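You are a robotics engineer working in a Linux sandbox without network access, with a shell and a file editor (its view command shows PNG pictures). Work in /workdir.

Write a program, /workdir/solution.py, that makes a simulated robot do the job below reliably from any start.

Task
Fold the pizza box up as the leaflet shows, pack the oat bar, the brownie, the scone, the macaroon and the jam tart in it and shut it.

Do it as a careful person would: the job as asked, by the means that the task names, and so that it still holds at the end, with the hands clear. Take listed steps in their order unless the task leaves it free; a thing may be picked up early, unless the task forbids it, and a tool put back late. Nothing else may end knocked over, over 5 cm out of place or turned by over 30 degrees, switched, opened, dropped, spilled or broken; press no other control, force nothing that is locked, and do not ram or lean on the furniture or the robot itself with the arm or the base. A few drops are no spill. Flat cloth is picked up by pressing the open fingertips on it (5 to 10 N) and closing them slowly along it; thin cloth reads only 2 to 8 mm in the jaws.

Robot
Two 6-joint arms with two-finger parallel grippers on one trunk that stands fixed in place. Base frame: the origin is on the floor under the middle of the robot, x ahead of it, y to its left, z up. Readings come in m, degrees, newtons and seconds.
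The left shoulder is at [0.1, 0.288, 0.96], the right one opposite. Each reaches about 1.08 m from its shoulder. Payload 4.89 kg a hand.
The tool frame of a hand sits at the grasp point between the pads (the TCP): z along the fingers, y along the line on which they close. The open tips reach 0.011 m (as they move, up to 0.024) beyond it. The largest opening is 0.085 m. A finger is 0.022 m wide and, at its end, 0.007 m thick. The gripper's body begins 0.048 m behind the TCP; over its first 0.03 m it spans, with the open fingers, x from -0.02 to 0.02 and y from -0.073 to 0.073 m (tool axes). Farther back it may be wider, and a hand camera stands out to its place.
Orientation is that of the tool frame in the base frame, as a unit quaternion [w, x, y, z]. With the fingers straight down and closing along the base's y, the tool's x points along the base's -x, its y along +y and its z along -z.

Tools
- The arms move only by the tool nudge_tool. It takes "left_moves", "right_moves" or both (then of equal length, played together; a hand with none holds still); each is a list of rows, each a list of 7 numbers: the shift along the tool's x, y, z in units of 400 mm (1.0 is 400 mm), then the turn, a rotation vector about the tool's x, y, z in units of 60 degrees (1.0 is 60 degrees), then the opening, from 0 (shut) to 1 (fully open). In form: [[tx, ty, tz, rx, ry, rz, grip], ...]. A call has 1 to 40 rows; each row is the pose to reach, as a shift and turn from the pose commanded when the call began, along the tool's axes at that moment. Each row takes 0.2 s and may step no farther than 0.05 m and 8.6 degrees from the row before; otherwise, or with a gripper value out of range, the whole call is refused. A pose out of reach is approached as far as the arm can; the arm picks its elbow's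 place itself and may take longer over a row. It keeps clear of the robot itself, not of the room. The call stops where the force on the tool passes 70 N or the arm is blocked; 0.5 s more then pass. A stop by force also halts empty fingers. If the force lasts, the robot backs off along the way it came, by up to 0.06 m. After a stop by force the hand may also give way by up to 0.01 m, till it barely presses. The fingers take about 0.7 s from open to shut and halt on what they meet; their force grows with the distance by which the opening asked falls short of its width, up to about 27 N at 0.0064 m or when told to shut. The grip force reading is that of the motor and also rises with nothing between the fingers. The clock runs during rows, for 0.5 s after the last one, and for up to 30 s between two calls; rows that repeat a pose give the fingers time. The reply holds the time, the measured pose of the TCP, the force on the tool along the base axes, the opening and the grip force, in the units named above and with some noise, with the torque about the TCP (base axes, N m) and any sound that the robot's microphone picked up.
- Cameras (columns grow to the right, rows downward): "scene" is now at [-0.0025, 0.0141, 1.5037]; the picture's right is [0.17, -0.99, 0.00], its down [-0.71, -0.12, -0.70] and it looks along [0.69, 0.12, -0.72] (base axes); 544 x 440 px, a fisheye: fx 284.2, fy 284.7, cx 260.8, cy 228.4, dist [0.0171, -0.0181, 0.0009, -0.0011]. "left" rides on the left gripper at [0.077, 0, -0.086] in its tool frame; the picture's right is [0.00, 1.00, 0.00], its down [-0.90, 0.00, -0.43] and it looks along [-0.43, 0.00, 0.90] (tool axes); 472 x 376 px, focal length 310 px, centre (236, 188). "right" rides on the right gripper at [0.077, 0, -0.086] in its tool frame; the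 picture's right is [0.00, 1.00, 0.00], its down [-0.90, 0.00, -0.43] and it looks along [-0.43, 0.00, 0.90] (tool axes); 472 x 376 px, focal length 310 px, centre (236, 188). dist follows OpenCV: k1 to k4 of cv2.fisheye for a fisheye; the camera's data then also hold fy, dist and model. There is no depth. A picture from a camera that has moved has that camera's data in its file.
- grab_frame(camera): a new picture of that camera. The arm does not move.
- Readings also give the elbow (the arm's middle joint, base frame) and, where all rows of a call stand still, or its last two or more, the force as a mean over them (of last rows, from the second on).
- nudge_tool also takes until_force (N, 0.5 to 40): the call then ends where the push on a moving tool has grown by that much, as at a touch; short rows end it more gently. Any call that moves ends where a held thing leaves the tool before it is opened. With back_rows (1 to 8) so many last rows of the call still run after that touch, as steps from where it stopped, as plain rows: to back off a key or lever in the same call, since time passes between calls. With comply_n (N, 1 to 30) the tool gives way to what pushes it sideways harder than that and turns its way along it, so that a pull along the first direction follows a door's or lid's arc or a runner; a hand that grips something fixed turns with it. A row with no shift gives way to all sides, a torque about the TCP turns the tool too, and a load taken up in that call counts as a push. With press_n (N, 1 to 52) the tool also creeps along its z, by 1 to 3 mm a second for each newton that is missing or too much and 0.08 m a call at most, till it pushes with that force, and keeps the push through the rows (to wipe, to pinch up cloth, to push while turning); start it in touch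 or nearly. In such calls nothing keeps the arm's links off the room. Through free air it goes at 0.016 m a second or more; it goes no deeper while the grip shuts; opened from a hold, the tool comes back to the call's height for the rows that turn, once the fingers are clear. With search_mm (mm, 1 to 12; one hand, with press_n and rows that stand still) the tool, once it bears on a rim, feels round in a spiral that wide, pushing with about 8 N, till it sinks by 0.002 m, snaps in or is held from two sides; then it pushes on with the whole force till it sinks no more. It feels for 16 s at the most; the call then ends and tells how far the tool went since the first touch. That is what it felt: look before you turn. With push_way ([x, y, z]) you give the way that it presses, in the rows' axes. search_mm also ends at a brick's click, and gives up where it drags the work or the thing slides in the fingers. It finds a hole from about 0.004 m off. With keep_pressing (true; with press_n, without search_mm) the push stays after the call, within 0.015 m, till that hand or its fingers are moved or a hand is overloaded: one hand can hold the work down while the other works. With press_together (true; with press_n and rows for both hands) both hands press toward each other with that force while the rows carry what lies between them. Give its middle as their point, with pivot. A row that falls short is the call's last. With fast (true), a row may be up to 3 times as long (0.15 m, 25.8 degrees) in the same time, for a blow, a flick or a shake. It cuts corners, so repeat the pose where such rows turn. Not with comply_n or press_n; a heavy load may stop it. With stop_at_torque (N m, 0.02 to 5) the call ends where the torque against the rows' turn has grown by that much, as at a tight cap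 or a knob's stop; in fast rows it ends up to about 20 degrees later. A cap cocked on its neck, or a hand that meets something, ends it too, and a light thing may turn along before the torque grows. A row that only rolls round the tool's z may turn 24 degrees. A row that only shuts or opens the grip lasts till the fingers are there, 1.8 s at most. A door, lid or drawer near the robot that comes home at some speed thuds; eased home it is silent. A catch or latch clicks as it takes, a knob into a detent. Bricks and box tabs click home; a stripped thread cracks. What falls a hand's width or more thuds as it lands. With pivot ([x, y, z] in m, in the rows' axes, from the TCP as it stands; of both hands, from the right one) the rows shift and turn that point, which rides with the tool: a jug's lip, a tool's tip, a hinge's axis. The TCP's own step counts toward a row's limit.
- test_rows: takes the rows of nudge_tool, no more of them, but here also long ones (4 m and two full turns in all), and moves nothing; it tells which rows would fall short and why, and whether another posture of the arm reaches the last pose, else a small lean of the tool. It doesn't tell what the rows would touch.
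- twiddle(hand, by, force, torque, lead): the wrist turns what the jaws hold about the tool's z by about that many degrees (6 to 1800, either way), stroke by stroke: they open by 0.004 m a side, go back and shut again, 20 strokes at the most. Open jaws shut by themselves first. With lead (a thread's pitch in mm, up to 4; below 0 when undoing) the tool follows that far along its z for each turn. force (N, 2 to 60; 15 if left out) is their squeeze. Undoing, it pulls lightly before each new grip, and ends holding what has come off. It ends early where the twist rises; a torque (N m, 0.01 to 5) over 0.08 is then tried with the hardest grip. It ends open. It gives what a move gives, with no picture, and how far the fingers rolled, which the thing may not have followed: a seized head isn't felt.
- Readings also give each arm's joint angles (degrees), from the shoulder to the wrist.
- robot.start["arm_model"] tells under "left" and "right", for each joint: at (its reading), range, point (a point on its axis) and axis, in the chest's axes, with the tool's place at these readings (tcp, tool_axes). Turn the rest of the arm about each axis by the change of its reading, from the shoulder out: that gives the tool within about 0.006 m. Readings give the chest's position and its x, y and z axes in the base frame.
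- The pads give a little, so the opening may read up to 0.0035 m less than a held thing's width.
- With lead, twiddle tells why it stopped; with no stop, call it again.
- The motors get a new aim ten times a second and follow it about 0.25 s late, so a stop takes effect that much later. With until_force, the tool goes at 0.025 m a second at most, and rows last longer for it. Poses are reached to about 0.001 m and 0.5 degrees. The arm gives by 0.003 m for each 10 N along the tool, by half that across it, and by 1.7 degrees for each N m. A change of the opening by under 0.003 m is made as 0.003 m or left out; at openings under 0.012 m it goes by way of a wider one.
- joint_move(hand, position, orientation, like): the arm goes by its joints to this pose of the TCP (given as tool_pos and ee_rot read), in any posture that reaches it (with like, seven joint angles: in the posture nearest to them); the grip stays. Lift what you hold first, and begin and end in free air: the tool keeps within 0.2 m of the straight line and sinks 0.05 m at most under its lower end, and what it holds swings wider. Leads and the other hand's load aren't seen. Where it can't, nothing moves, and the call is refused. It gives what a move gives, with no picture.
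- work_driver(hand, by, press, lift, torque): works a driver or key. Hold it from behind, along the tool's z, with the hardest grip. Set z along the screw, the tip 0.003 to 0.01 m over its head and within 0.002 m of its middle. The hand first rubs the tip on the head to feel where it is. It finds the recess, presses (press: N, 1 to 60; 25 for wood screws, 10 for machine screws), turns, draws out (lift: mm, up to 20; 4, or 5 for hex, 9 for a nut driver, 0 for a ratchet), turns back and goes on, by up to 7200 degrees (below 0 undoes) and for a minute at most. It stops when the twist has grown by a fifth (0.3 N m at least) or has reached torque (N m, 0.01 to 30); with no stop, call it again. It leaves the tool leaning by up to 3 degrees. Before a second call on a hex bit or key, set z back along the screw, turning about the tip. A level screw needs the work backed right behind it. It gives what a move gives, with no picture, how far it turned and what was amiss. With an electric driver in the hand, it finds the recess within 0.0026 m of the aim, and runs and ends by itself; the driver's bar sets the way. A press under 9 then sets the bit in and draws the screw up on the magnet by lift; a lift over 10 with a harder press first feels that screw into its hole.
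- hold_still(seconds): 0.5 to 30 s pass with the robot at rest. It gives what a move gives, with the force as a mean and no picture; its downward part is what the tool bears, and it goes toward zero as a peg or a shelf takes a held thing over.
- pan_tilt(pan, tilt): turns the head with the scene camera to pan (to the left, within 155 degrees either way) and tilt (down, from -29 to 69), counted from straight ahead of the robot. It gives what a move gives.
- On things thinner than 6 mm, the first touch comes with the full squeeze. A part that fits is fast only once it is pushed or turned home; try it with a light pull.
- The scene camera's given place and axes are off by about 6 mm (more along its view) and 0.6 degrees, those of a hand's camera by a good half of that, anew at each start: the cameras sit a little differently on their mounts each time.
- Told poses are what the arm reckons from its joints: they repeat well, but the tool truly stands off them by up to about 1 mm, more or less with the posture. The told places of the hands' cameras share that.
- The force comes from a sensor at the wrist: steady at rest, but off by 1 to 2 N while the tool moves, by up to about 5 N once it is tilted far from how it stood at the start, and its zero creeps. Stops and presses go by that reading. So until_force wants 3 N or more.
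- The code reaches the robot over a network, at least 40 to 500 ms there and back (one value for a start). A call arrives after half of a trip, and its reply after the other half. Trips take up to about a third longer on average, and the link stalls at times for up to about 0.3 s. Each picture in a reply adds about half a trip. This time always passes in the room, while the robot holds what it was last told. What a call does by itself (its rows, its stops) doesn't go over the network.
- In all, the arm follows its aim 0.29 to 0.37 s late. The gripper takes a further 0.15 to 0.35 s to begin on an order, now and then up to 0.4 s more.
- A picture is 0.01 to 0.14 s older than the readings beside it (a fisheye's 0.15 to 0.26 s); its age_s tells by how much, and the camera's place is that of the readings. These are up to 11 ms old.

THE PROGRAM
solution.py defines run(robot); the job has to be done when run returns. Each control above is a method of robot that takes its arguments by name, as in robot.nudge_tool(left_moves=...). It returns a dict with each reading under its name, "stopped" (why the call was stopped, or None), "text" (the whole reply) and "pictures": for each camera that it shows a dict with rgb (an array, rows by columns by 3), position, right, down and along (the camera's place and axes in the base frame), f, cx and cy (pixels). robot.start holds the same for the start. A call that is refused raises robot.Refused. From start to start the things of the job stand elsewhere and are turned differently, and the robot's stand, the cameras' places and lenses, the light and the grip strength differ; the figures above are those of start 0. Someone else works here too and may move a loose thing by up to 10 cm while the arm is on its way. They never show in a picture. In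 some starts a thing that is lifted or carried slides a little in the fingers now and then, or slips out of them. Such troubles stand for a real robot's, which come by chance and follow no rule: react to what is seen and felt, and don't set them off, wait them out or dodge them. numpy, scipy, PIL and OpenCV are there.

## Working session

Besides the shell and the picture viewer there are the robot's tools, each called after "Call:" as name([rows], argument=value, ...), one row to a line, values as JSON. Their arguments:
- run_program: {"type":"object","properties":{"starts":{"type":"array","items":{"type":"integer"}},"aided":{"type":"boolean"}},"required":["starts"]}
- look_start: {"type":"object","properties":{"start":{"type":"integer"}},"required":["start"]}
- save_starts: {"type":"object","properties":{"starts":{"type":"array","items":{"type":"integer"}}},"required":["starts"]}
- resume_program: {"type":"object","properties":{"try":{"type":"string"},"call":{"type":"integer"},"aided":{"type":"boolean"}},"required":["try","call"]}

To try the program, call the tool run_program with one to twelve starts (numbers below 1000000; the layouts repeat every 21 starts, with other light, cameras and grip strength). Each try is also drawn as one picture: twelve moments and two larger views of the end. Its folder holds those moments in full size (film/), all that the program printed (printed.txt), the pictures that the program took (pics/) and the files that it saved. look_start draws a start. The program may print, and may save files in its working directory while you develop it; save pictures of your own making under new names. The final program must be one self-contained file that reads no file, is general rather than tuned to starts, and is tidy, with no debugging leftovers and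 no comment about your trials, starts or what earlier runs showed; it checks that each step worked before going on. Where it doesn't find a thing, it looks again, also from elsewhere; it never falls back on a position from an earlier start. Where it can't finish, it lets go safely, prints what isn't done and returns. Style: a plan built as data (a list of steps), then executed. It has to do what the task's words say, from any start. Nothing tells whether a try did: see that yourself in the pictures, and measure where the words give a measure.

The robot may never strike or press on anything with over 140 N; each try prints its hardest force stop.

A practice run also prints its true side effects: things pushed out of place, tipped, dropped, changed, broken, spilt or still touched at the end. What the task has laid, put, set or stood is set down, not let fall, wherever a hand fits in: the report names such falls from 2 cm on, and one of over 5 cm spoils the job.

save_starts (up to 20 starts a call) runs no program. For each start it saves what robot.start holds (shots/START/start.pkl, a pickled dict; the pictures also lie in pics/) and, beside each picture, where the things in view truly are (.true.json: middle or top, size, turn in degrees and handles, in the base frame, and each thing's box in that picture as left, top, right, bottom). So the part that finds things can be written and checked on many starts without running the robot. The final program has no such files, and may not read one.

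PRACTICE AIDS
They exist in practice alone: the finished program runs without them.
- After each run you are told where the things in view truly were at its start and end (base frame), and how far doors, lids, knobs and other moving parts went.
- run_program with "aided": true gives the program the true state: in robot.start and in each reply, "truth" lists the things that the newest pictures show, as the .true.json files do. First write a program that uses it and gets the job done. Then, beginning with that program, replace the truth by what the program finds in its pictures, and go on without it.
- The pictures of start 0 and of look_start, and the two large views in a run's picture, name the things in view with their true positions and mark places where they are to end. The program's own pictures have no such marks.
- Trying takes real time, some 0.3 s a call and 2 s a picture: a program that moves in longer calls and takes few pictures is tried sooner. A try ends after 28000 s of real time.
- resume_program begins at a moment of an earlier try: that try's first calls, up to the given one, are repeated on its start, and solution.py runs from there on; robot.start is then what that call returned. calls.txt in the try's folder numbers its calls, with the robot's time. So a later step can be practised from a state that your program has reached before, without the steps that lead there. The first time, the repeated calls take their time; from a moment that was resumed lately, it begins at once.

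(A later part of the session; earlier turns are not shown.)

```bash
cd /workdir && cat tools/mock.py tools/all.sh tools/sub.py; sed -n '/== shut/,$p' runs/051_start121/trace.txt | grep -v 'hold_still\|grab_frame' | cut -c1-200 | head -60; sed -n '/== shut/,$p' runs/051_start108/trace.txt | grep -v 'hold_still\|grab_frame' | cut -c1-200 | head
```

```text
import numpy as np, pickle, sys, time, importlib.util
from scipy.spatial.transform import Rotation as Rot
def load():
    sp=importlib.util.spec_from_file_location('sol','/workdir/solution.py'); m=importlib.util.module_from_spec(sp); sp.loader.exec_module(m); return m
class Mock:
    class Refused(Exception): pass
    def __init__(s,start=10,poses=None):
        s.start=pickle.load(open(f'/workdir/shots/{start}/start.pkl','rb')); s.t=0; s.n=0; s.P={}; s.f={'left':[0,0,0],'right':[0,0,0]}
        for h in('left','right'):
            w,x,y,z=s.start[h+'_ee_rot']; s.P[h]=[np.array(s.start[h+'_tool_pos']),Rot.from_quat([x,y,z,w]).as_matrix(),1.0]
        if poses:
            s.P.update({h:list(v) for h,v in poses.items()}); s.start={**s.start,**s.read()}
    def read(s,stopped=None):
        r={'t':s.t,'stopped':stopped,'text':'','pictures':{}}; s.n+=1
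        for h,(p,R,g) in s.P.items():
            x,y,z,w=Rot.from_matrix(R).as_quat(); r.update({h+'_tool_pos':list(p),h+'_ee_rot':[w,x,y,z],h+'_force':s.f[h],h+'_moment':[0,0,0],h+'_gripper_width':max(g*0.085,0.003),h+'_finger_force':0,h+'_joint angles':[0]*7})
        return r
    def nudge_tool(s,left_moves=None,right_moves=None,until_force=None,press_n=None,**kw):
        for h,rows in(('left',left_moves),('right',right_moves)):
            if not rows: continue
            assert len(rows)<=40; p0,R0,_=s.P[h]; p,R=p0,R0
            for r in rows[:max(1,len(rows)//2)] if until_force else rows:
                q=p0+R0@np.array(r[:3])*0.4; Q=R0@Rot.from_rotvec(np.array(r[3:6])*60,degrees=True).as_matrix()
                assert np.linalg.norm(q-p)<0.05 and Rot.from_matrix(R.T@Q).magnitude()<np.radians(8.6) and 0<=r[6]<=1,(r,np.linalg.norm(q-p))
                p,R=q,Q; s.t+=0.2
            s.P[h]=[p,R,r[6]]; s.f[h]=[0,0,press_n or 0]
        s.t+=0.8; return s.read('touch' if until_force else None)
    def hold_still(s,seconds): s.t+=seconds; return s.read()
    def grab_frame(s,camera): return s.read()
    def pan_tilt(s,**k): return s.read()
#!/bin/sh
cd /workdir; python3 tools/m2.py 0 1 2 3 4 5 6 7 8 9 10 > /tmp/m2a.txt 2>&1 & python3 tools/m2.py 11 12 13 14 15 16 17 18 19 20 > /tmp/m2b.txt 2>&1; wait; cat /tmp/m2a.txt /tmp/m2b.txt | cut -c1-200
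def sub(f,*pairs):
    f='/workdir/src/'+f; s=open(f).read()
    for a,b in zip(pairs[::2],pairs[1::2]):
        assert a in s,(f,a); s=s.replace(a,b)
    open(f,'w').write(s)
def between(f,a,b,new):
    f='/workdir/src/'+f; s=open(f).read(); i=s.index(a); j=s.index(b,i) if b else len(s); open(f,'w').write(s[:i]+new+s[j:])
== shut the lid
609 1337.3 right join<travel<look<shut_lid n13  p[0.6223, -0.264, 0.9514] F[0.4, 0.3, 0.6] w0.0853 g0.1 oF[0.0, 0.0, 0.0]  
     look 82 right ok moved [-0.  -0.7] err [-1.1 -0.6] -0.1 {'bw': 36, 'lid': 1}
612 1342.1 left park<travel<swing_lid<shut_lid n6  p[0.3267, 0.1502, 1.2407] F[0.3, 0.3, -0.4] w0.0853 g0.0 oF[1.0, 0.0, 0.0]  
!! shut the lid: there is no free way for the right hand
613 1344.1 left park<find_again n1  p[0.327, 0.151, 1.2394] F[0.8, 0.3, -0.3] w0.0853 g0.2 oF[0.0, 0.0, 0.0]  
614 1347.4 right park<find_again n13  p[0.4278, -0.5185, 1.2395] F[0.1, 0.7, 0.5] w0.0853 g0.0 oF[0.0, 0.0, -0.0]  
615 1348.5 pan_tilt head_view<find_again
618 1353.7 right join<travel<look<find_again n13  p[0.6539, -0.266, 0.9562] F[-0.1, 0.3, -0.1] w0.0853 g0.2 oF[0.0, -0.0, 0.0]  
     look 84 right ok moved [-2.5 -0.5] err [-1.2  0.3] -0.1 
621 1357.8 right join<travel<look<shut_lid n8  p[0.6225, -0.2638, 0.951] F[-1.0, -0.1, 0.2] w0.0853 g0.1 oF[0.0, 0.0, 0.0]  
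     look 85 right ok moved [ 0. -1.] err [-1.2 -0.8] -0.2 {'bw': 36, 'lid': 2}
624 1367.5 right join<travel<swing_lid<shut_lid n30  p[0.5259, -0.4468, 0.7936] F[0.1, -1.2, 1.1] w0.0 g30.5 oF[0.0, 0.0, -0.0]  
625 1372.2 left join<swing_lid<shut_lid n20  p[0.7638, -0.1901, 0.8642] F[-0.5, -0.9, -0.3] w0.0 g27.4 oF[-1.0, -1.0, 1.0]  
     glance left True 0.0021
628 1375.0 left swing_lid<shut_lid n3  p[0.7669, -0.1905, 0.8199] F[-0.3, -0.5, 0.4] w0.0 g27.6 oF[-0.0, -1.0, 1.0]  
629 1377.3 left press<swing_lid<shut_lid n8 {'press_n': 22, 'keep_pressing': True} p[0.7684, -0.1905, 0.8126] F[-3.4, 1.7, 21.5] w0.0 g27.3 oF[-0.0, -1.0, 1.0]  
   # hood left [ 0.0024  0.0002 -0.0039]
630 1378.8 right swing_lid<shut_lid n4  p[0.5532, -0.4184, 0.7936] F[-1.3, -1.7, 0.8] w0.0 g29.7 oF[-3.0, 1.0, 21.0]  
631 1388.6 right swing_lid<shut_lid n40 {'until_force': 26} p[0.6607, -0.3083, 0.8422] F[-2.6, -1.8, 2.1] w0.0 g28.3 oF[-1.0, 1.0, 22.0]  
632 1390.8 right swing_lid<shut_lid n7 {'until_force': 26} p[0.6645, -0.3046, 0.8279] F[-0.9, 0.4, 3.6] w0.0 g30.9 oF[-1.0, 1.0, 21.0]  
   # swung [-0.9  0.4  3.6]
633 1393.1 left swing_lid<shut_lid n8  p[0.8016, -0.1551, 0.8501] F[-0.3, -1.4, -0.1] w0.0 g27.1 oF[-2.0, 0.0, 3.0]  
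634 1394.6 right swing_lid<shut_lid n4  p[0.666, -0.3045, 0.8199] F[-0.4, 0.0, 3.1] w0.0 g30.6 oF[-1.0, -1.0, -0.0]  
636 1405.7 right swing_lid<shut_lid n4  p[0.6653, -0.3042, 0.8794] F[-1.3, -0.3, 0.0] w0.0 g30.2 oF[-1.0, -1.0, 0.0]  
637 1407.9 left join<travel<look<shut_lid n6  p[0.7239, -0.1472, 0.921] F[0.1, 0.1, 0.3] w0.0853 g0.0 oF[-1.0, -0.0, 0.0]  
     true {'bw': 79, 'lid': 59, 'nbe': 89}
     look 87 left ok moved [1.3 0.3] err [-0.  -0.5] -0.3 {'lid': 59, 'bw': 79}
!! shut the lid: the lid did not stay shut
640 1413.9 left park<find_again n17  p[0.3264, 0.1503, 1.2395] F[0.2, 0.1, -0.6] w0.0853 g0.0 oF[-1.0, -0.0, 2.0]  
641 1417.4 right park<find_again n14  p[0.4287, -0.5179, 1.2393] F[-0.2, 0.1, 0.4] w0.0 g30.5 oF[1.0, 0.0, -0.0]  
642 1418.5 pan_tilt head_view<find_again
645 1424.6 right join<travel<look<find_again n18  p[0.7934, -0.3485, 0.96] F[0.5, -0.1, 0.2] w0.0853 g0.0 oF[1.0, 0.0, -0.0]  
     true {'lid': 56}
     look 89 right BAD moved [0. 0.] err [  81.2 -101.2] 3.9 
648 1431.0 right join<travel<look<find_again n21  p[0.7163, -0.3751, 0.9516] F[0.7, 1.0, 0.5] w0.0853 g0.0 oF[-0.0, 1.0, -0.0]  
     true {'bw': 54, 'flap': 87}
     look 90 right BAD moved [0. 0.] err [ 104.7 -114.9] 13.3 
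!! shut the lid: the carton is not seen where it should be
651 1433.4 left park<find_again n1  p[0.3266, 0.1502, 1.2399] F[0.5, 0.4, -0.2] w0.0853 g0.1 oF[1.0, 1.0, 0.0]  
652 1436.7 right park<find_again n13  p[0.428, -0.5186, 1.2397] F[0.9, 0.2, 1.1] w0.0853 g0.1 oF[-0.0, -0.0, -1.0]  
653 1437.9 pan_tilt head_view<find_again
656 1443.9 right join<travel<look<find_again n18  p[0.6477, -0.3256, 0.9517] F[0.4, -0.5, 0.6] w0.0853 g0.1 oF[0.0, 0.0, -0.0]  
     true {'bw': 50, 'lid': 57}
     look 92 right ok moved [-17.2  -9.7] err [-27.  -17.9] -0.7 
659 1448.6 right join<travel<look<slide n12  p[0.6557, -0.2498, 0.9604] F[0.6, -1.0, 1.0] w0.0853 g0.3 oF[0.0, 0.0, 0.0]  
     look 93 right BAD moved [0. 0.] err [-26.9 -18.2] -0.6 
662 1453.2 right join<travel<look<slide n12  p[0.6296, -0.336, 0.9517] F[0.5, 0.6, 0.3] w0.0853 g0.0 oF[1.0, 0.0, -0.0]  
     true {'bw': 46, 'lid': 55}
     look 94 right ok moved [-2. -1.] err [-28.5 -18.8] -0.3 
665 1458.9 right join<travel<alone<slide n21  p[0.6892, -0.267, 0.9345] F[-1.5, 1.0, 4.5] w0.0583 g36.9 oF[-0.0, 0.0, 0.0] stopped in row 14 (right hand): the force on the tool passed its limit at 71 
!! shut the lid: the right hand was stopped: stopped in row 14 (right hand): the force on the tool passed its limit at 71 N (the readings are from after the stop); the commanded pose is now the measur
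666 1460.6 left park<find_again n1  p[0.3275, 0.1505, 1.2397] F[0.1, 0.2, -0.1] w0.0853 g0.0 oF[-0.0, 1.0, 5.0]  
667 1461.8 right park<find_again n14  p[0.6456, -0.3084, 0.9854] F[-0.4, 0.7, 1.0] w0.0432 g0.1 oF[-0.0, 0.0, -1.0] stopped in row 3 (right hand): the held thing left the tool; the commanded pose is n
668 1465.2 right park<find_again n13  p[0.4285, -0.5178, 1.2397] F[-0.3, 0.9, 0.8] w0.0432 g0.2 oF[0.0, 1.0, -1.0]  
669 1466.4 pan_tilt head_view<find_again
672 1471.7 right join<travel<look<find_again n14  p[0.7242, -0.2622, 0.9564] F[-0.8, -0.8, 0.3] w0.0853 g0.0 oF[1.0, 0.0, 0.0]  
     true {'bw': 48, 'flap': 89, 'nbe': 91, 'fwg': 82}
     look 96 right BAD moved [0. 0.] err [-9.9 10.6] 90.7 
675 1475.7 right join<travel<look<find_again n9  p[0.7883, -0.2833, 0.9597] F[-0.9, -0.8, 0.4] w0.0853 g0.4 oF[1.0, 1.0, -0.0]  
== shut the lid
583 1452.3 right join<travel<look<shut_lid n13  p[0.627, -0.2591, 0.9523] F[1.2, 0.7, -0.1] w0.0851 g0.0 oF[1.0, -0.0, 1.0]  
     look 78 right ok moved [ 1.3 -1.2] err [ 1.6 -0.9] -0.1 {'bw': 35, 'lid': 2}
!! shut the lid: the hands cannot both get at the lid
586 1456.6 left park<find_again n6  p[0.328, 0.1513, 1.2394] F[-0.4, 0.1, 0.3] w0.0851 g0.0 oF[1.0, 1.0, -0.0]  
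587 1460.3 right park<find_again n13  p[0.4272, -0.5179, 1.2399] F[1.0, 1.1, -0.6] w0.0851 g0.1 oF[0.0, -1.0, 0.0]  
588 1461.5 pan_tilt head_view<find_again
591 1467.0 right join<travel<look<find_again n13  p[0.6575, -0.2617, 0.9564] F[0.4, -0.2, 0.0] w0.0851 g0.1 oF[0.0, 0.0, 1.0]  
     look 80 right ok moved [-1.7  0.6] err [0.4 0.6] -0.1 
594 1471.5 right join<travel<look<shut_lid n8  p[0.6265, -0.2586, 0.9523] F[1.3, 0.5, 0.0] w0.0851 g0.0 oF[1.0, -0.0, 0.0]  
```

```bash
cd /workdir && cat src/b_sight.py
```

```text
# ---------------------------------------------------------------- pictures

class View:
    """A picture, its camera, and the balls of the arms that may hide things from it."""

    def __init__(self, name, picture, arms, mount):
        self.name, self.lens, self.arms = name, picture, arms
        self.shape = np.array(picture["rgb"].shape[:2])
        self.white = None
        self.mount(mount)

    def rgb(self):
        return cv2.GaussianBlur(np.asarray(self.lens["rgb"], np.float32), (0, 0), 0.6)

    def palest(self):
        rgb = self.rgb[::4, ::4].reshape(-1, 3)
        return np.median(rgb[rgb[:, 2] >= np.percentile(rgb[:, 2], 90)], 0)

    def shades(self):
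        return np.dstack([tint(self.rgb) / 0.09, np.log(self.rgb[..., 1] + 8) / 0.4])

    def looks(self):
        """Hue and the log of colourfulness, which glare leaves alone, the log of brightness, and the grain."""
        r, g, b = cv2.split((cv2.GaussianBlur(self.rgb, (0, 0), 0.8) + 4) / (np.float32(self.white) + 4))
        blue = np.log(self.rgb[..., 2] + 4)
        grain = cv2.GaussianBlur(np.minimum(np.abs(blue - cv2.GaussianBlur(blue, (0, 0), 2.5)), 0.08), (0, 0), 2)
        return np.dstack([np.degrees(np.arctan2(g - b, r - g)), np.log(np.hypot(g - b, r - g) + 1e-4), np.log(g), grain])

    def mount(self, error):
        """Correct the camera's told place by a shift and a turn in its own axes, and by its arm's level offset."""
        told = np.stack([self.lens[key] for key in ("right", "down", "along")], 1)
        self.place = self.lens["position"] + told @ error[:3] + (*error[6:], 0)
        self.R = told @ cv2.Rodrigues(np.array(error[3:6]))[0]

    def pixels(self, points):
        seen, lens = (points - self.place) @ self.R, self.lens
        if lens.get("model") == "fisheye":
            aside = np.hypot(seen[..., 0], seen[..., 1]) + 1e-9
            angle = np.arctan2(aside, seen[..., 2])
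            scale = angle * np.polyval([*lens["dist"][::-1], 1], angle ** 2) / aside
        else:
            scale = 1 / np.maximum(seen[..., 2], 1e-3)
        return seen[..., :2] * scale[..., None] * [lens["f"], lens.get("fy", lens["f"])] + [lens["cx"], lens["cy"]]

    def at(self, pixels, layers=None):
        flat = pixels.reshape(len(pixels), -1, 2).astype(np.float32)
        layers = self.rgb if layers is None else layers
        return cv2.remap(layers, flat, None, cv2.INTER_LINEAR).reshape(pixels.shape[:-1] + layers.shape[2:])

    def sees(self, points):
        pixels = self.pixels(points)
        inside = ((pixels > 3) & (pixels < self.shape[::-1] - 4)).all(-1)
        return inside & in_sight(self.place, self.R[:, 2], points, self.arms)


def in_sight(eye, along, points, arms):
    """Whether points lie ahead of an eye with no ball of the arms in between."""
    rays = (points - eye).astype(np.float32)
    length = np.linalg.norm(rays, axis=-1)
    rays /= length[..., None]
    free = rays @ along > 0.55
    for *centre, radius in arms:
        to = centre - eye
        if to @ to > (radius + 0.02) ** 2:
            ahead = rays @ to
            free &= (ahead < math.sqrt(to @ to - (radius * 1.1) ** 2)) | (ahead > length)
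    return free


def grid(centre, x, half, pitch):
    """Points of a level raster: rows run along x, columns to its left."""
    rows, columns = (np.arange(-round(h / pitch), round(h / pitch) + 1) * pitch for h in half)
    return centre + rows[:, None, None] * x + columns[None, :, None] * cross(Z, x)


def tint(rgb):
    """How much more red than green and green than blue a colour has, whatever its brightness."""
    return -np.diff(np.log(rgb + 8), axis=-1)


def stencil(polygons, shape):
    mask = np.zeros(shape, np.uint8)
    for polygon in polygons:
        cv2.fillConvexPoly(mask, cv2.convexHull(np.round(np.clip(polygon, -3e3, 3e3) * 16).astype(np.int32)), 1, shift=4)
    return mask


def grown(mask, cells):
    size = 2 * abs(cells) + 1
    change = cv2.dilate if cells > 0 else cv2.erode
    return change(mask.astype(np.uint8), cv2.getStructuringElement(cv2.MORPH_ELLIPSE, (size, size))) > 0


def shadows(carton, eye):
    """Each panel as it covers the table when seen from the eye."""
    return [eye + (c - eye) * ((carton.centre[2] - eye[2]) / (c[:, 2:] - eye[2])) for c in map(carton.corners, PANELS)]


def covered(carton, eye, points):
    """The cells of a raster that the carton covers."""
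    steps = np.stack([points[0, 1] - points[0, 0], points[1, 0] - points[0, 0]], 1)
    return stencil([(c - points[0, 0]) @ steps / (steps[:, 0] @ steps[:, 0]) for c in shadows(carton, eye)], points.shape[:2])


# ---------------------------------------------------------------- finding the carton

def search_carton(view, guess, reach, turns):
    """The place within reach of a guess where the carton's outline covers card and has none around it, with a score."""
    pitch = 0.005
    points = grid(guess.centre, X, (reach + 0.43, reach + 0.43), pitch)
    rgb, seen = view.at(view.pixels(points)), view.sees(points)
    brightness = np.percentile(rgb[seen][:, 1], 85) if seen.any() else 1.0
    card = (np.clip((rgb[..., 1] - rgb[..., 2]) / brightness, 0, 0.3) - 0.13) * seen
    patch, best = grid(guess.centre, X, (0.43, 0.43), pitch), (-1.0, guess)
    for yaw in guess.yaw + turns:
        inside = covered(guess.placed(guess.centre, yaw), view.place, patch) > 0
        ring = grown(inside, 6) & ~inside
        weights = inside / inside.sum() - ring / ring.sum()
        scores = cv2.matchTemplate(card.astype(np.float32), weights.astype(np.float32), cv2.TM_CCORR)
        row, column = np.unravel_index(scores.argmax(), scores.shape)
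        if scores[row, column] > best[0]:
            best = (scores[row, column], guess.placed(points[row + len(patch) // 2, column + len(patch) // 2], yaw))
    return best


def outline_marks():
    """Points along the panels' edges, except at the tabs: panel, place (along, away) and the edge's direction."""
    marks = []
    for k, panel in enumerate(PANELS.values()):
        corners = np.array(panel.outline)
        for a, b in zip(corners, np.roll(corners, -1, 0)):
            length = np.linalg.norm(b - a)
            count = int(length / 0.006)
            marks += [(k, *(a + (b - a) * t / count), *(b - a) / length) for t in range(1, count)]
    return np.array([mark for mark in marks if mark[0] != list(PANELS).index("inner wall") or not 0.032 < abs(mark[1]) < 0.07])


MARKS = outline_marks()


def mark_places(carton, marks):
    """Each mark's place, the direction of its edge and the normal of its panel."""
    point, along, away, face = np.array([carton.plate(name) for name in PANELS])[marks[:, 0].astype(int)].transpose(1, 0, 2)
    return point + marks[:, 1:2] * along + marks[:, 2:3] * away, marks[:, 3:4] * along + marks[:, 4:5] * away, face


def contour(carton, view):
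    """The marks on the carton's contour in a view, which face of the card shows there, and the contour's normals."""
    faces = [[carton.corners(name) + s * CARD / 2 * carton.plate(name)[3] for s in (-1, 1)] for name in PANELS]
    mask = stencil([2 * view.pixels(np.vstack(both)) for both in faces], 2 * view.shape)
    points, edge, face = mark_places(carton, MARKS)
    pixels = view.pixels(points)
    normals = (view.pixels(points + 0.001 * edge) - pixels) @ [[0, 1], [-1, 0]]
    normals /= np.linalg.norm(normals, axis=1)[:, None] + 1e-9
    thickness = view.pixels(points + CARD / 2 * face) - pixels
    found = []
    for normal in (normals, -normals):
        side = np.sign((thickness * normal).sum(1))
        probes = (pixels + side[:, None] * thickness)[:, None] + normal[:, None] * np.array([-4, 1.2, 3, 6])[:, None]
        filled = cv2.remap(mask, 2 * probes.astype(np.float32), None, cv2.INTER_NEAREST)
        found.append(np.c_[MARKS, side, normal][(filled == [1, 0, 0, 0]).all(1) & view.sees(points)])
    return np.vstack(found)


def contour_pixels(carton, view, marks):
    points, _, face = mark_places(carton, marks)
    return view.pixels(points + marks[:, 5:6] * face * CARD / 2)


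def card_edges(view, pixels, normals, reach):
    """How far along each normal the card gives way to the table; nan where it doesn't."""
    steps = np.arange(-reach - 2.5, reach + 3, 0.5)
    rgb = view.at(pixels[:, None] + steps[:, None] * normals[:, None])
    brown = rgb[..., 0] - rgb[..., 2]
    hue = tint(rgb).sum(-1)
    inner, outer = np.s_[:, :-10], np.s_[:, 10:]
    likely = (hue[inner] - hue[outer] > 0.25) & (rgb[..., 2][outer] > 1.15 * rgb[..., 2][inner])
    fall = (brown[:, 3:-7] - brown[:, 7:-3]) / (np.maximum(brown[inner], 0) + 10)
    best = (fall * likely * (1 - 0.3 * np.abs(steps[5:-5]) / reach)).argmax(1)
    rows = np.arange(len(pixels))
    window = brown[rows[:, None], best[:, None] + np.arange(11)]
    share = np.clip((window - window[:, -1:]) / np.maximum(window[:, :1] - window[:, -1:], 1), 0, 1)
    return np.where(likely[rows, best] & (fall[rows, best] > 0.15), steps[best] + 0.5 * share.sum(1) - 0.25, np.nan)


def fit_carton(carton, views, play, mounts=None, height_play=1e-6):
    """Fit the carton's contour to the views. play tells how far panels may be off, in degrees. If mounts are
    given, they are fitted too. Returns the carton and, for each view, the marks it should show and which it does."""
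    names, cameras = list(play), sorted({view.name for view in views}) if mounts else []
    spread = [0.02, 0.02, height_play, 3.0, *play.values()]
    for camera in cameras:
        spread += [0.006] * 3 + [0.008] * 3 + [1e-6] * 2 if camera == "scene" else [0.003] * 3 + [0.005] * 3 + [0.0012] * 2
    spread = np.array(spread)

    def model(state):
        values = state * spread
        for view in views if mounts else ():
            mounts[view.name] = values[4 + len(names):].reshape(-1, 8)[cameras.index(view.name)]
            view.mount(mounts[view.name])
        bent = {name: carton.angles[name] + change for name, change in zip(names, values[4:])}
        return Carton(carton.centre + values[:3], carton.yaw + values[3], {**carton.angles, **bent})

    state = np.zeros(len(spread))
    for reach in (28, 16, 10, 6, 4, 3):
        now, matches = model(state), []
        for view in views:
            marks = contour(now, view)
            if len(marks):
                pixels = contour_pixels(now, view, marks)
                offsets = card_edges(view, pixels, marks[:, 6:], min(reach, 6) if view.name == "scene" else reach)
                matches.append((view, marks, (pixels * marks[:, 6:]).sum(1) + offsets))
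        if not matches:
            return carton, []

        def misses(state):
            now = model(state)
            return np.concatenate([(contour_pixels(now, view, marks) * marks[:, 6:]).sum(1) - target
                                   for view, marks, target in matches])

        miss = misses(state)
        slopes = np.stack([(misses(state + 0.01 * e) - miss) / 0.01 for e in np.eye(len(state))], 1)
        found, change = np.isfinite(miss), np.zeros(len(state))
        for scale in np.geomspace(reach, reach / 5, 6):
            weights = 0.5 / (1 + ((miss[found] + slopes[found] @ change) / scale) ** 2) ** 2
            weighted = slopes[found].T * weights
            change = -np.linalg.solve(weighted @ slopes[found] + np.eye(len(state)), weighted @ miss[found] + state)
        state = state + change
    good = np.split(np.abs(np.nan_to_num(misses(state), nan=9)) < 1.5, np.cumsum([len(m[1]) for m in matches]))
    return model(state), [(view, marks, hits) for (view, marks, _), hits in zip(matches, good)]


# ---------------------------------------------------------------- finding the table and the board

class Table(NamedTuple):
    """The table top: its front edge's right end, the level direction away from that edge, its length and depth."""
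    corner: np.ndarray
    inward: np.ndarray
    length: float
    depth: float

    @property
    def R(self):
        return np.stack([self.inward, cross(Z, self.inward), Z], 1)

    def local(self, points):
        return (points - self.corner) @ self.R

    def block(self, low, high):
        low, high = np.array(low), np.array(high)
        return Block(self.corner + self.R @ (low + high) / 2, self.R, (high - low) / 2)


def bare_table(view, carton, points):
    """The cells of a raster that look like the table around the carton."""
    rgb, seen = view.at(view.pixels(points)), view.sees(points)
    card = covered(carton, view.place, points)
    around = rgb[grown(card, 10) & ~grown(card, 3) & seen]
    around = around[around[:, 2] >= np.median(around[:, 2])]
    colour = np.median(around, 0)
    off = np.abs(tint(cv2.blur(rgb, (3, 3))) - tint(colour))
    return grown(grown(seen & (off < [0.065, 0.11]).all(-1) & (rgb[..., 1] > 0.62 * colour[1]), -1), 1), card, seen


def find_table(view, carton):
    pitch = 0.004
    points = grid(carton.centre, carton.x, (0.6, 0.9), pitch)
    bare, card, seen = bare_table(view, carton, points)
    rim = points[1:][bare[1:] & ~bare[:-1] & (grown(seen, -3) & ~grown(card, 3))[1:]] - carton.centre
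    best = (0, None)
    for yaw in np.arange(-45, 45, 0.5):
        depth = rim @ swing(carton.x, carton.y, yaw)[0]
        counts = np.convolve(np.histogram(depth, np.arange(-0.4, 0.0, pitch))[0], np.ones(3), "same")
        if counts.max() > best[0]:
            best = (counts.max(), rim[np.abs(depth + 0.4 - (counts.argmax() + 0.5) * pitch) < 0.01])
    if best[0] < 0.15 / pitch:
        raise Failed("the table's edge was not found")
    middle = best[1].mean(0)
    inward = unit(cross(np.linalg.svd(best[1] - middle, full_matrices=False)[2][0], Z))
    inward *= -np.sign(inward @ middle)
    front = Table(carton.centre + middle - inward * pitch / 2, inward, 0.0, 0.0)
    strip = grid(front.corner, inward, (0.016, 0.9), pitch)
    cells = np.rint((strip - points[0, 0]) @ np.stack([carton.x, carton.y], 1) / pitch).astype(int)
    cells = tuple(np.clip(cells[..., k], 0, bare.shape[k] - 1) for k in (0, 1))
    edge = (bare[cells][-1] & ~bare[cells][0]) | card[cells].any(0)
    edge = np.flatnonzero(np.convolve(edge, np.ones(7), "same") == 7)
    hidden = np.r_[~grown(seen, -3)[cells].all(0)[:edge.min() - 4][::-1][:40], False].argmin()
    right, left = (np.array([edge.min() - 3 - hidden, edge.max() + 3]) - strip.shape[1] // 2) * pitch
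    depth, along, _ = front.local(points[bare]).T
    far = np.percentile(depth[(along > left - 0.2) & (along < left)], 99.5)
    return Table(front.corner + right * front.R[:, 1], inward, left - right, far)


def find_leaflet(view, carton, table):
    """The block behind the blank in which the leaflet stands, wide enough for all that hides the wall there."""
    along = np.arange(0.05, table.length - 0.05, 0.005)
    behind = table.corner + np.array([[(table.depth + d, a, 0) for a in along] for d in np.arange(0.02, 0.1, 0.01)]) @ table.R.T
    pink = tint(view.at(view.pixels(behind))) @ [1, -1]
    other = np.median(pink, 0) < np.median(pink[:, -30:]) - 0.06
    other = along[np.convolve(other | ~view.sees(behind).all(0), np.ones(9), "same") > 7]
    foot = max(table.depth - 0.13, *(table.local(carton.corners(name))[:, 0].max() for name in PANELS))
    return table.block((foot, other.min(initial=table.length / 2) - 0.02, 0), (table.depth, other.max(initial=0.1) + 0.02, 0.32))


def find_board(view, carton, table):
    """The block that the serving board and the pastries on it take up."""
    pitch = 0.004
    points = grid(table.corner + table.R @ (table.depth / 2, table.length / 2, 0) + 0.008 * Z, table.inward,
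                  (table.depth / 2 - 0.005, table.length / 2 - 0.005), pitch)
    rgb = view.at(view.pixels(points))
    bare, card, seen = bare_table(view, carton, points)
    colour = np.median(rgb[bare], 0)
    wood = seen & ~grown(card, 2) & (rgb[..., 2] < 0.55 * colour[2]) & (tint(rgb)[..., 0] > tint(colour)[0] + 0.15)
    count, labels, stats, _ = cv2.connectedComponentsWithStats(grown(grown(grown(wood, 2), -5), 3).astype(np.uint8))
    if count < 2 or stats[1:, 4].max() * pitch ** 2 < 0.02:
        raise Failed("the serving board was not found")
    centre, size, yaw = cv2.minAreaRect(points[labels == 1 + stats[1:, 4].argmax()][:, :2].astype(np.float32))
    return Block(np.array([*centre, table.corner[2] + 0.018]), turn(Z, yaw), np.array([*size, 0.036]) / 2 + pitch / 2)
```

```bash
cd /workdir && for s in 105 106 111 113 125; do sed -n '/== shut/,$p' runs/051_start$s/trace.txt | grep 'look ' | tail -1; done; cat tools/show.py; python3 tools/show.py 051_start111 view/a.png 2 1.5 93 91 
```

```text
     look 95 left ok moved [ 0.2 -0.6] err [ 0.3 -0.3] 0.1 {'lid': 91, 'bw': 92}
     look 96 left ok moved [ 0.2 -1.1] err [ 1.6 -1.3] 0.2 {'lid': 90, 'bw': 92}
     look 93 left ok moved [0.8 3.6] err [-0.3 -1. ] -0.2 {'lid': 85, 'bw': 89}
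     look 96 left ok moved [2.9 3.5] err [1.8 0. ] -0.1 {'lid': 91, 'bw': 92}
     look 96 left ok moved [ 0.2 -4.9] err [-0.6 -2.4] -0.3 {'lid': 105, 'bw': 67}
"""show.py RUN out.png cols scale i j k ... : montage of logged views"""
import sys; sys.path.insert(0,'/workdir/tools')
import pickle,numpy as np
from PIL import Image,ImageDraw
run,out,cols,sc=sys.argv[1:5]; cols=int(cols); sc=float(sc); L=pickle.load(open(f'/workdir/runs/{run}/log.pkl','rb'))
ims=[]
for k in map(int,sys.argv[5:]):
    im=Image.fromarray(np.asarray(L[k]['picture']['rgb'],np.uint8)); im=im.resize((int(im.width*sc),int(im.height*sc)),Image.LANCZOS)
    ImageDraw.Draw(im).text((3,3),f"{k} {L[k]['camera']} t{L[k]['t']}",fill=(255,255,0)); ims.append(im)
w=max(i.width for i in ims);h=max(i.height for i in ims); W=Image.new('RGB',(w*cols,h*((len(ims)+cols-1)//cols)))
for k,im in enumerate(ims): W.paste(im,(w*(k%cols),h*(k//cols)))
W.save(out)
```

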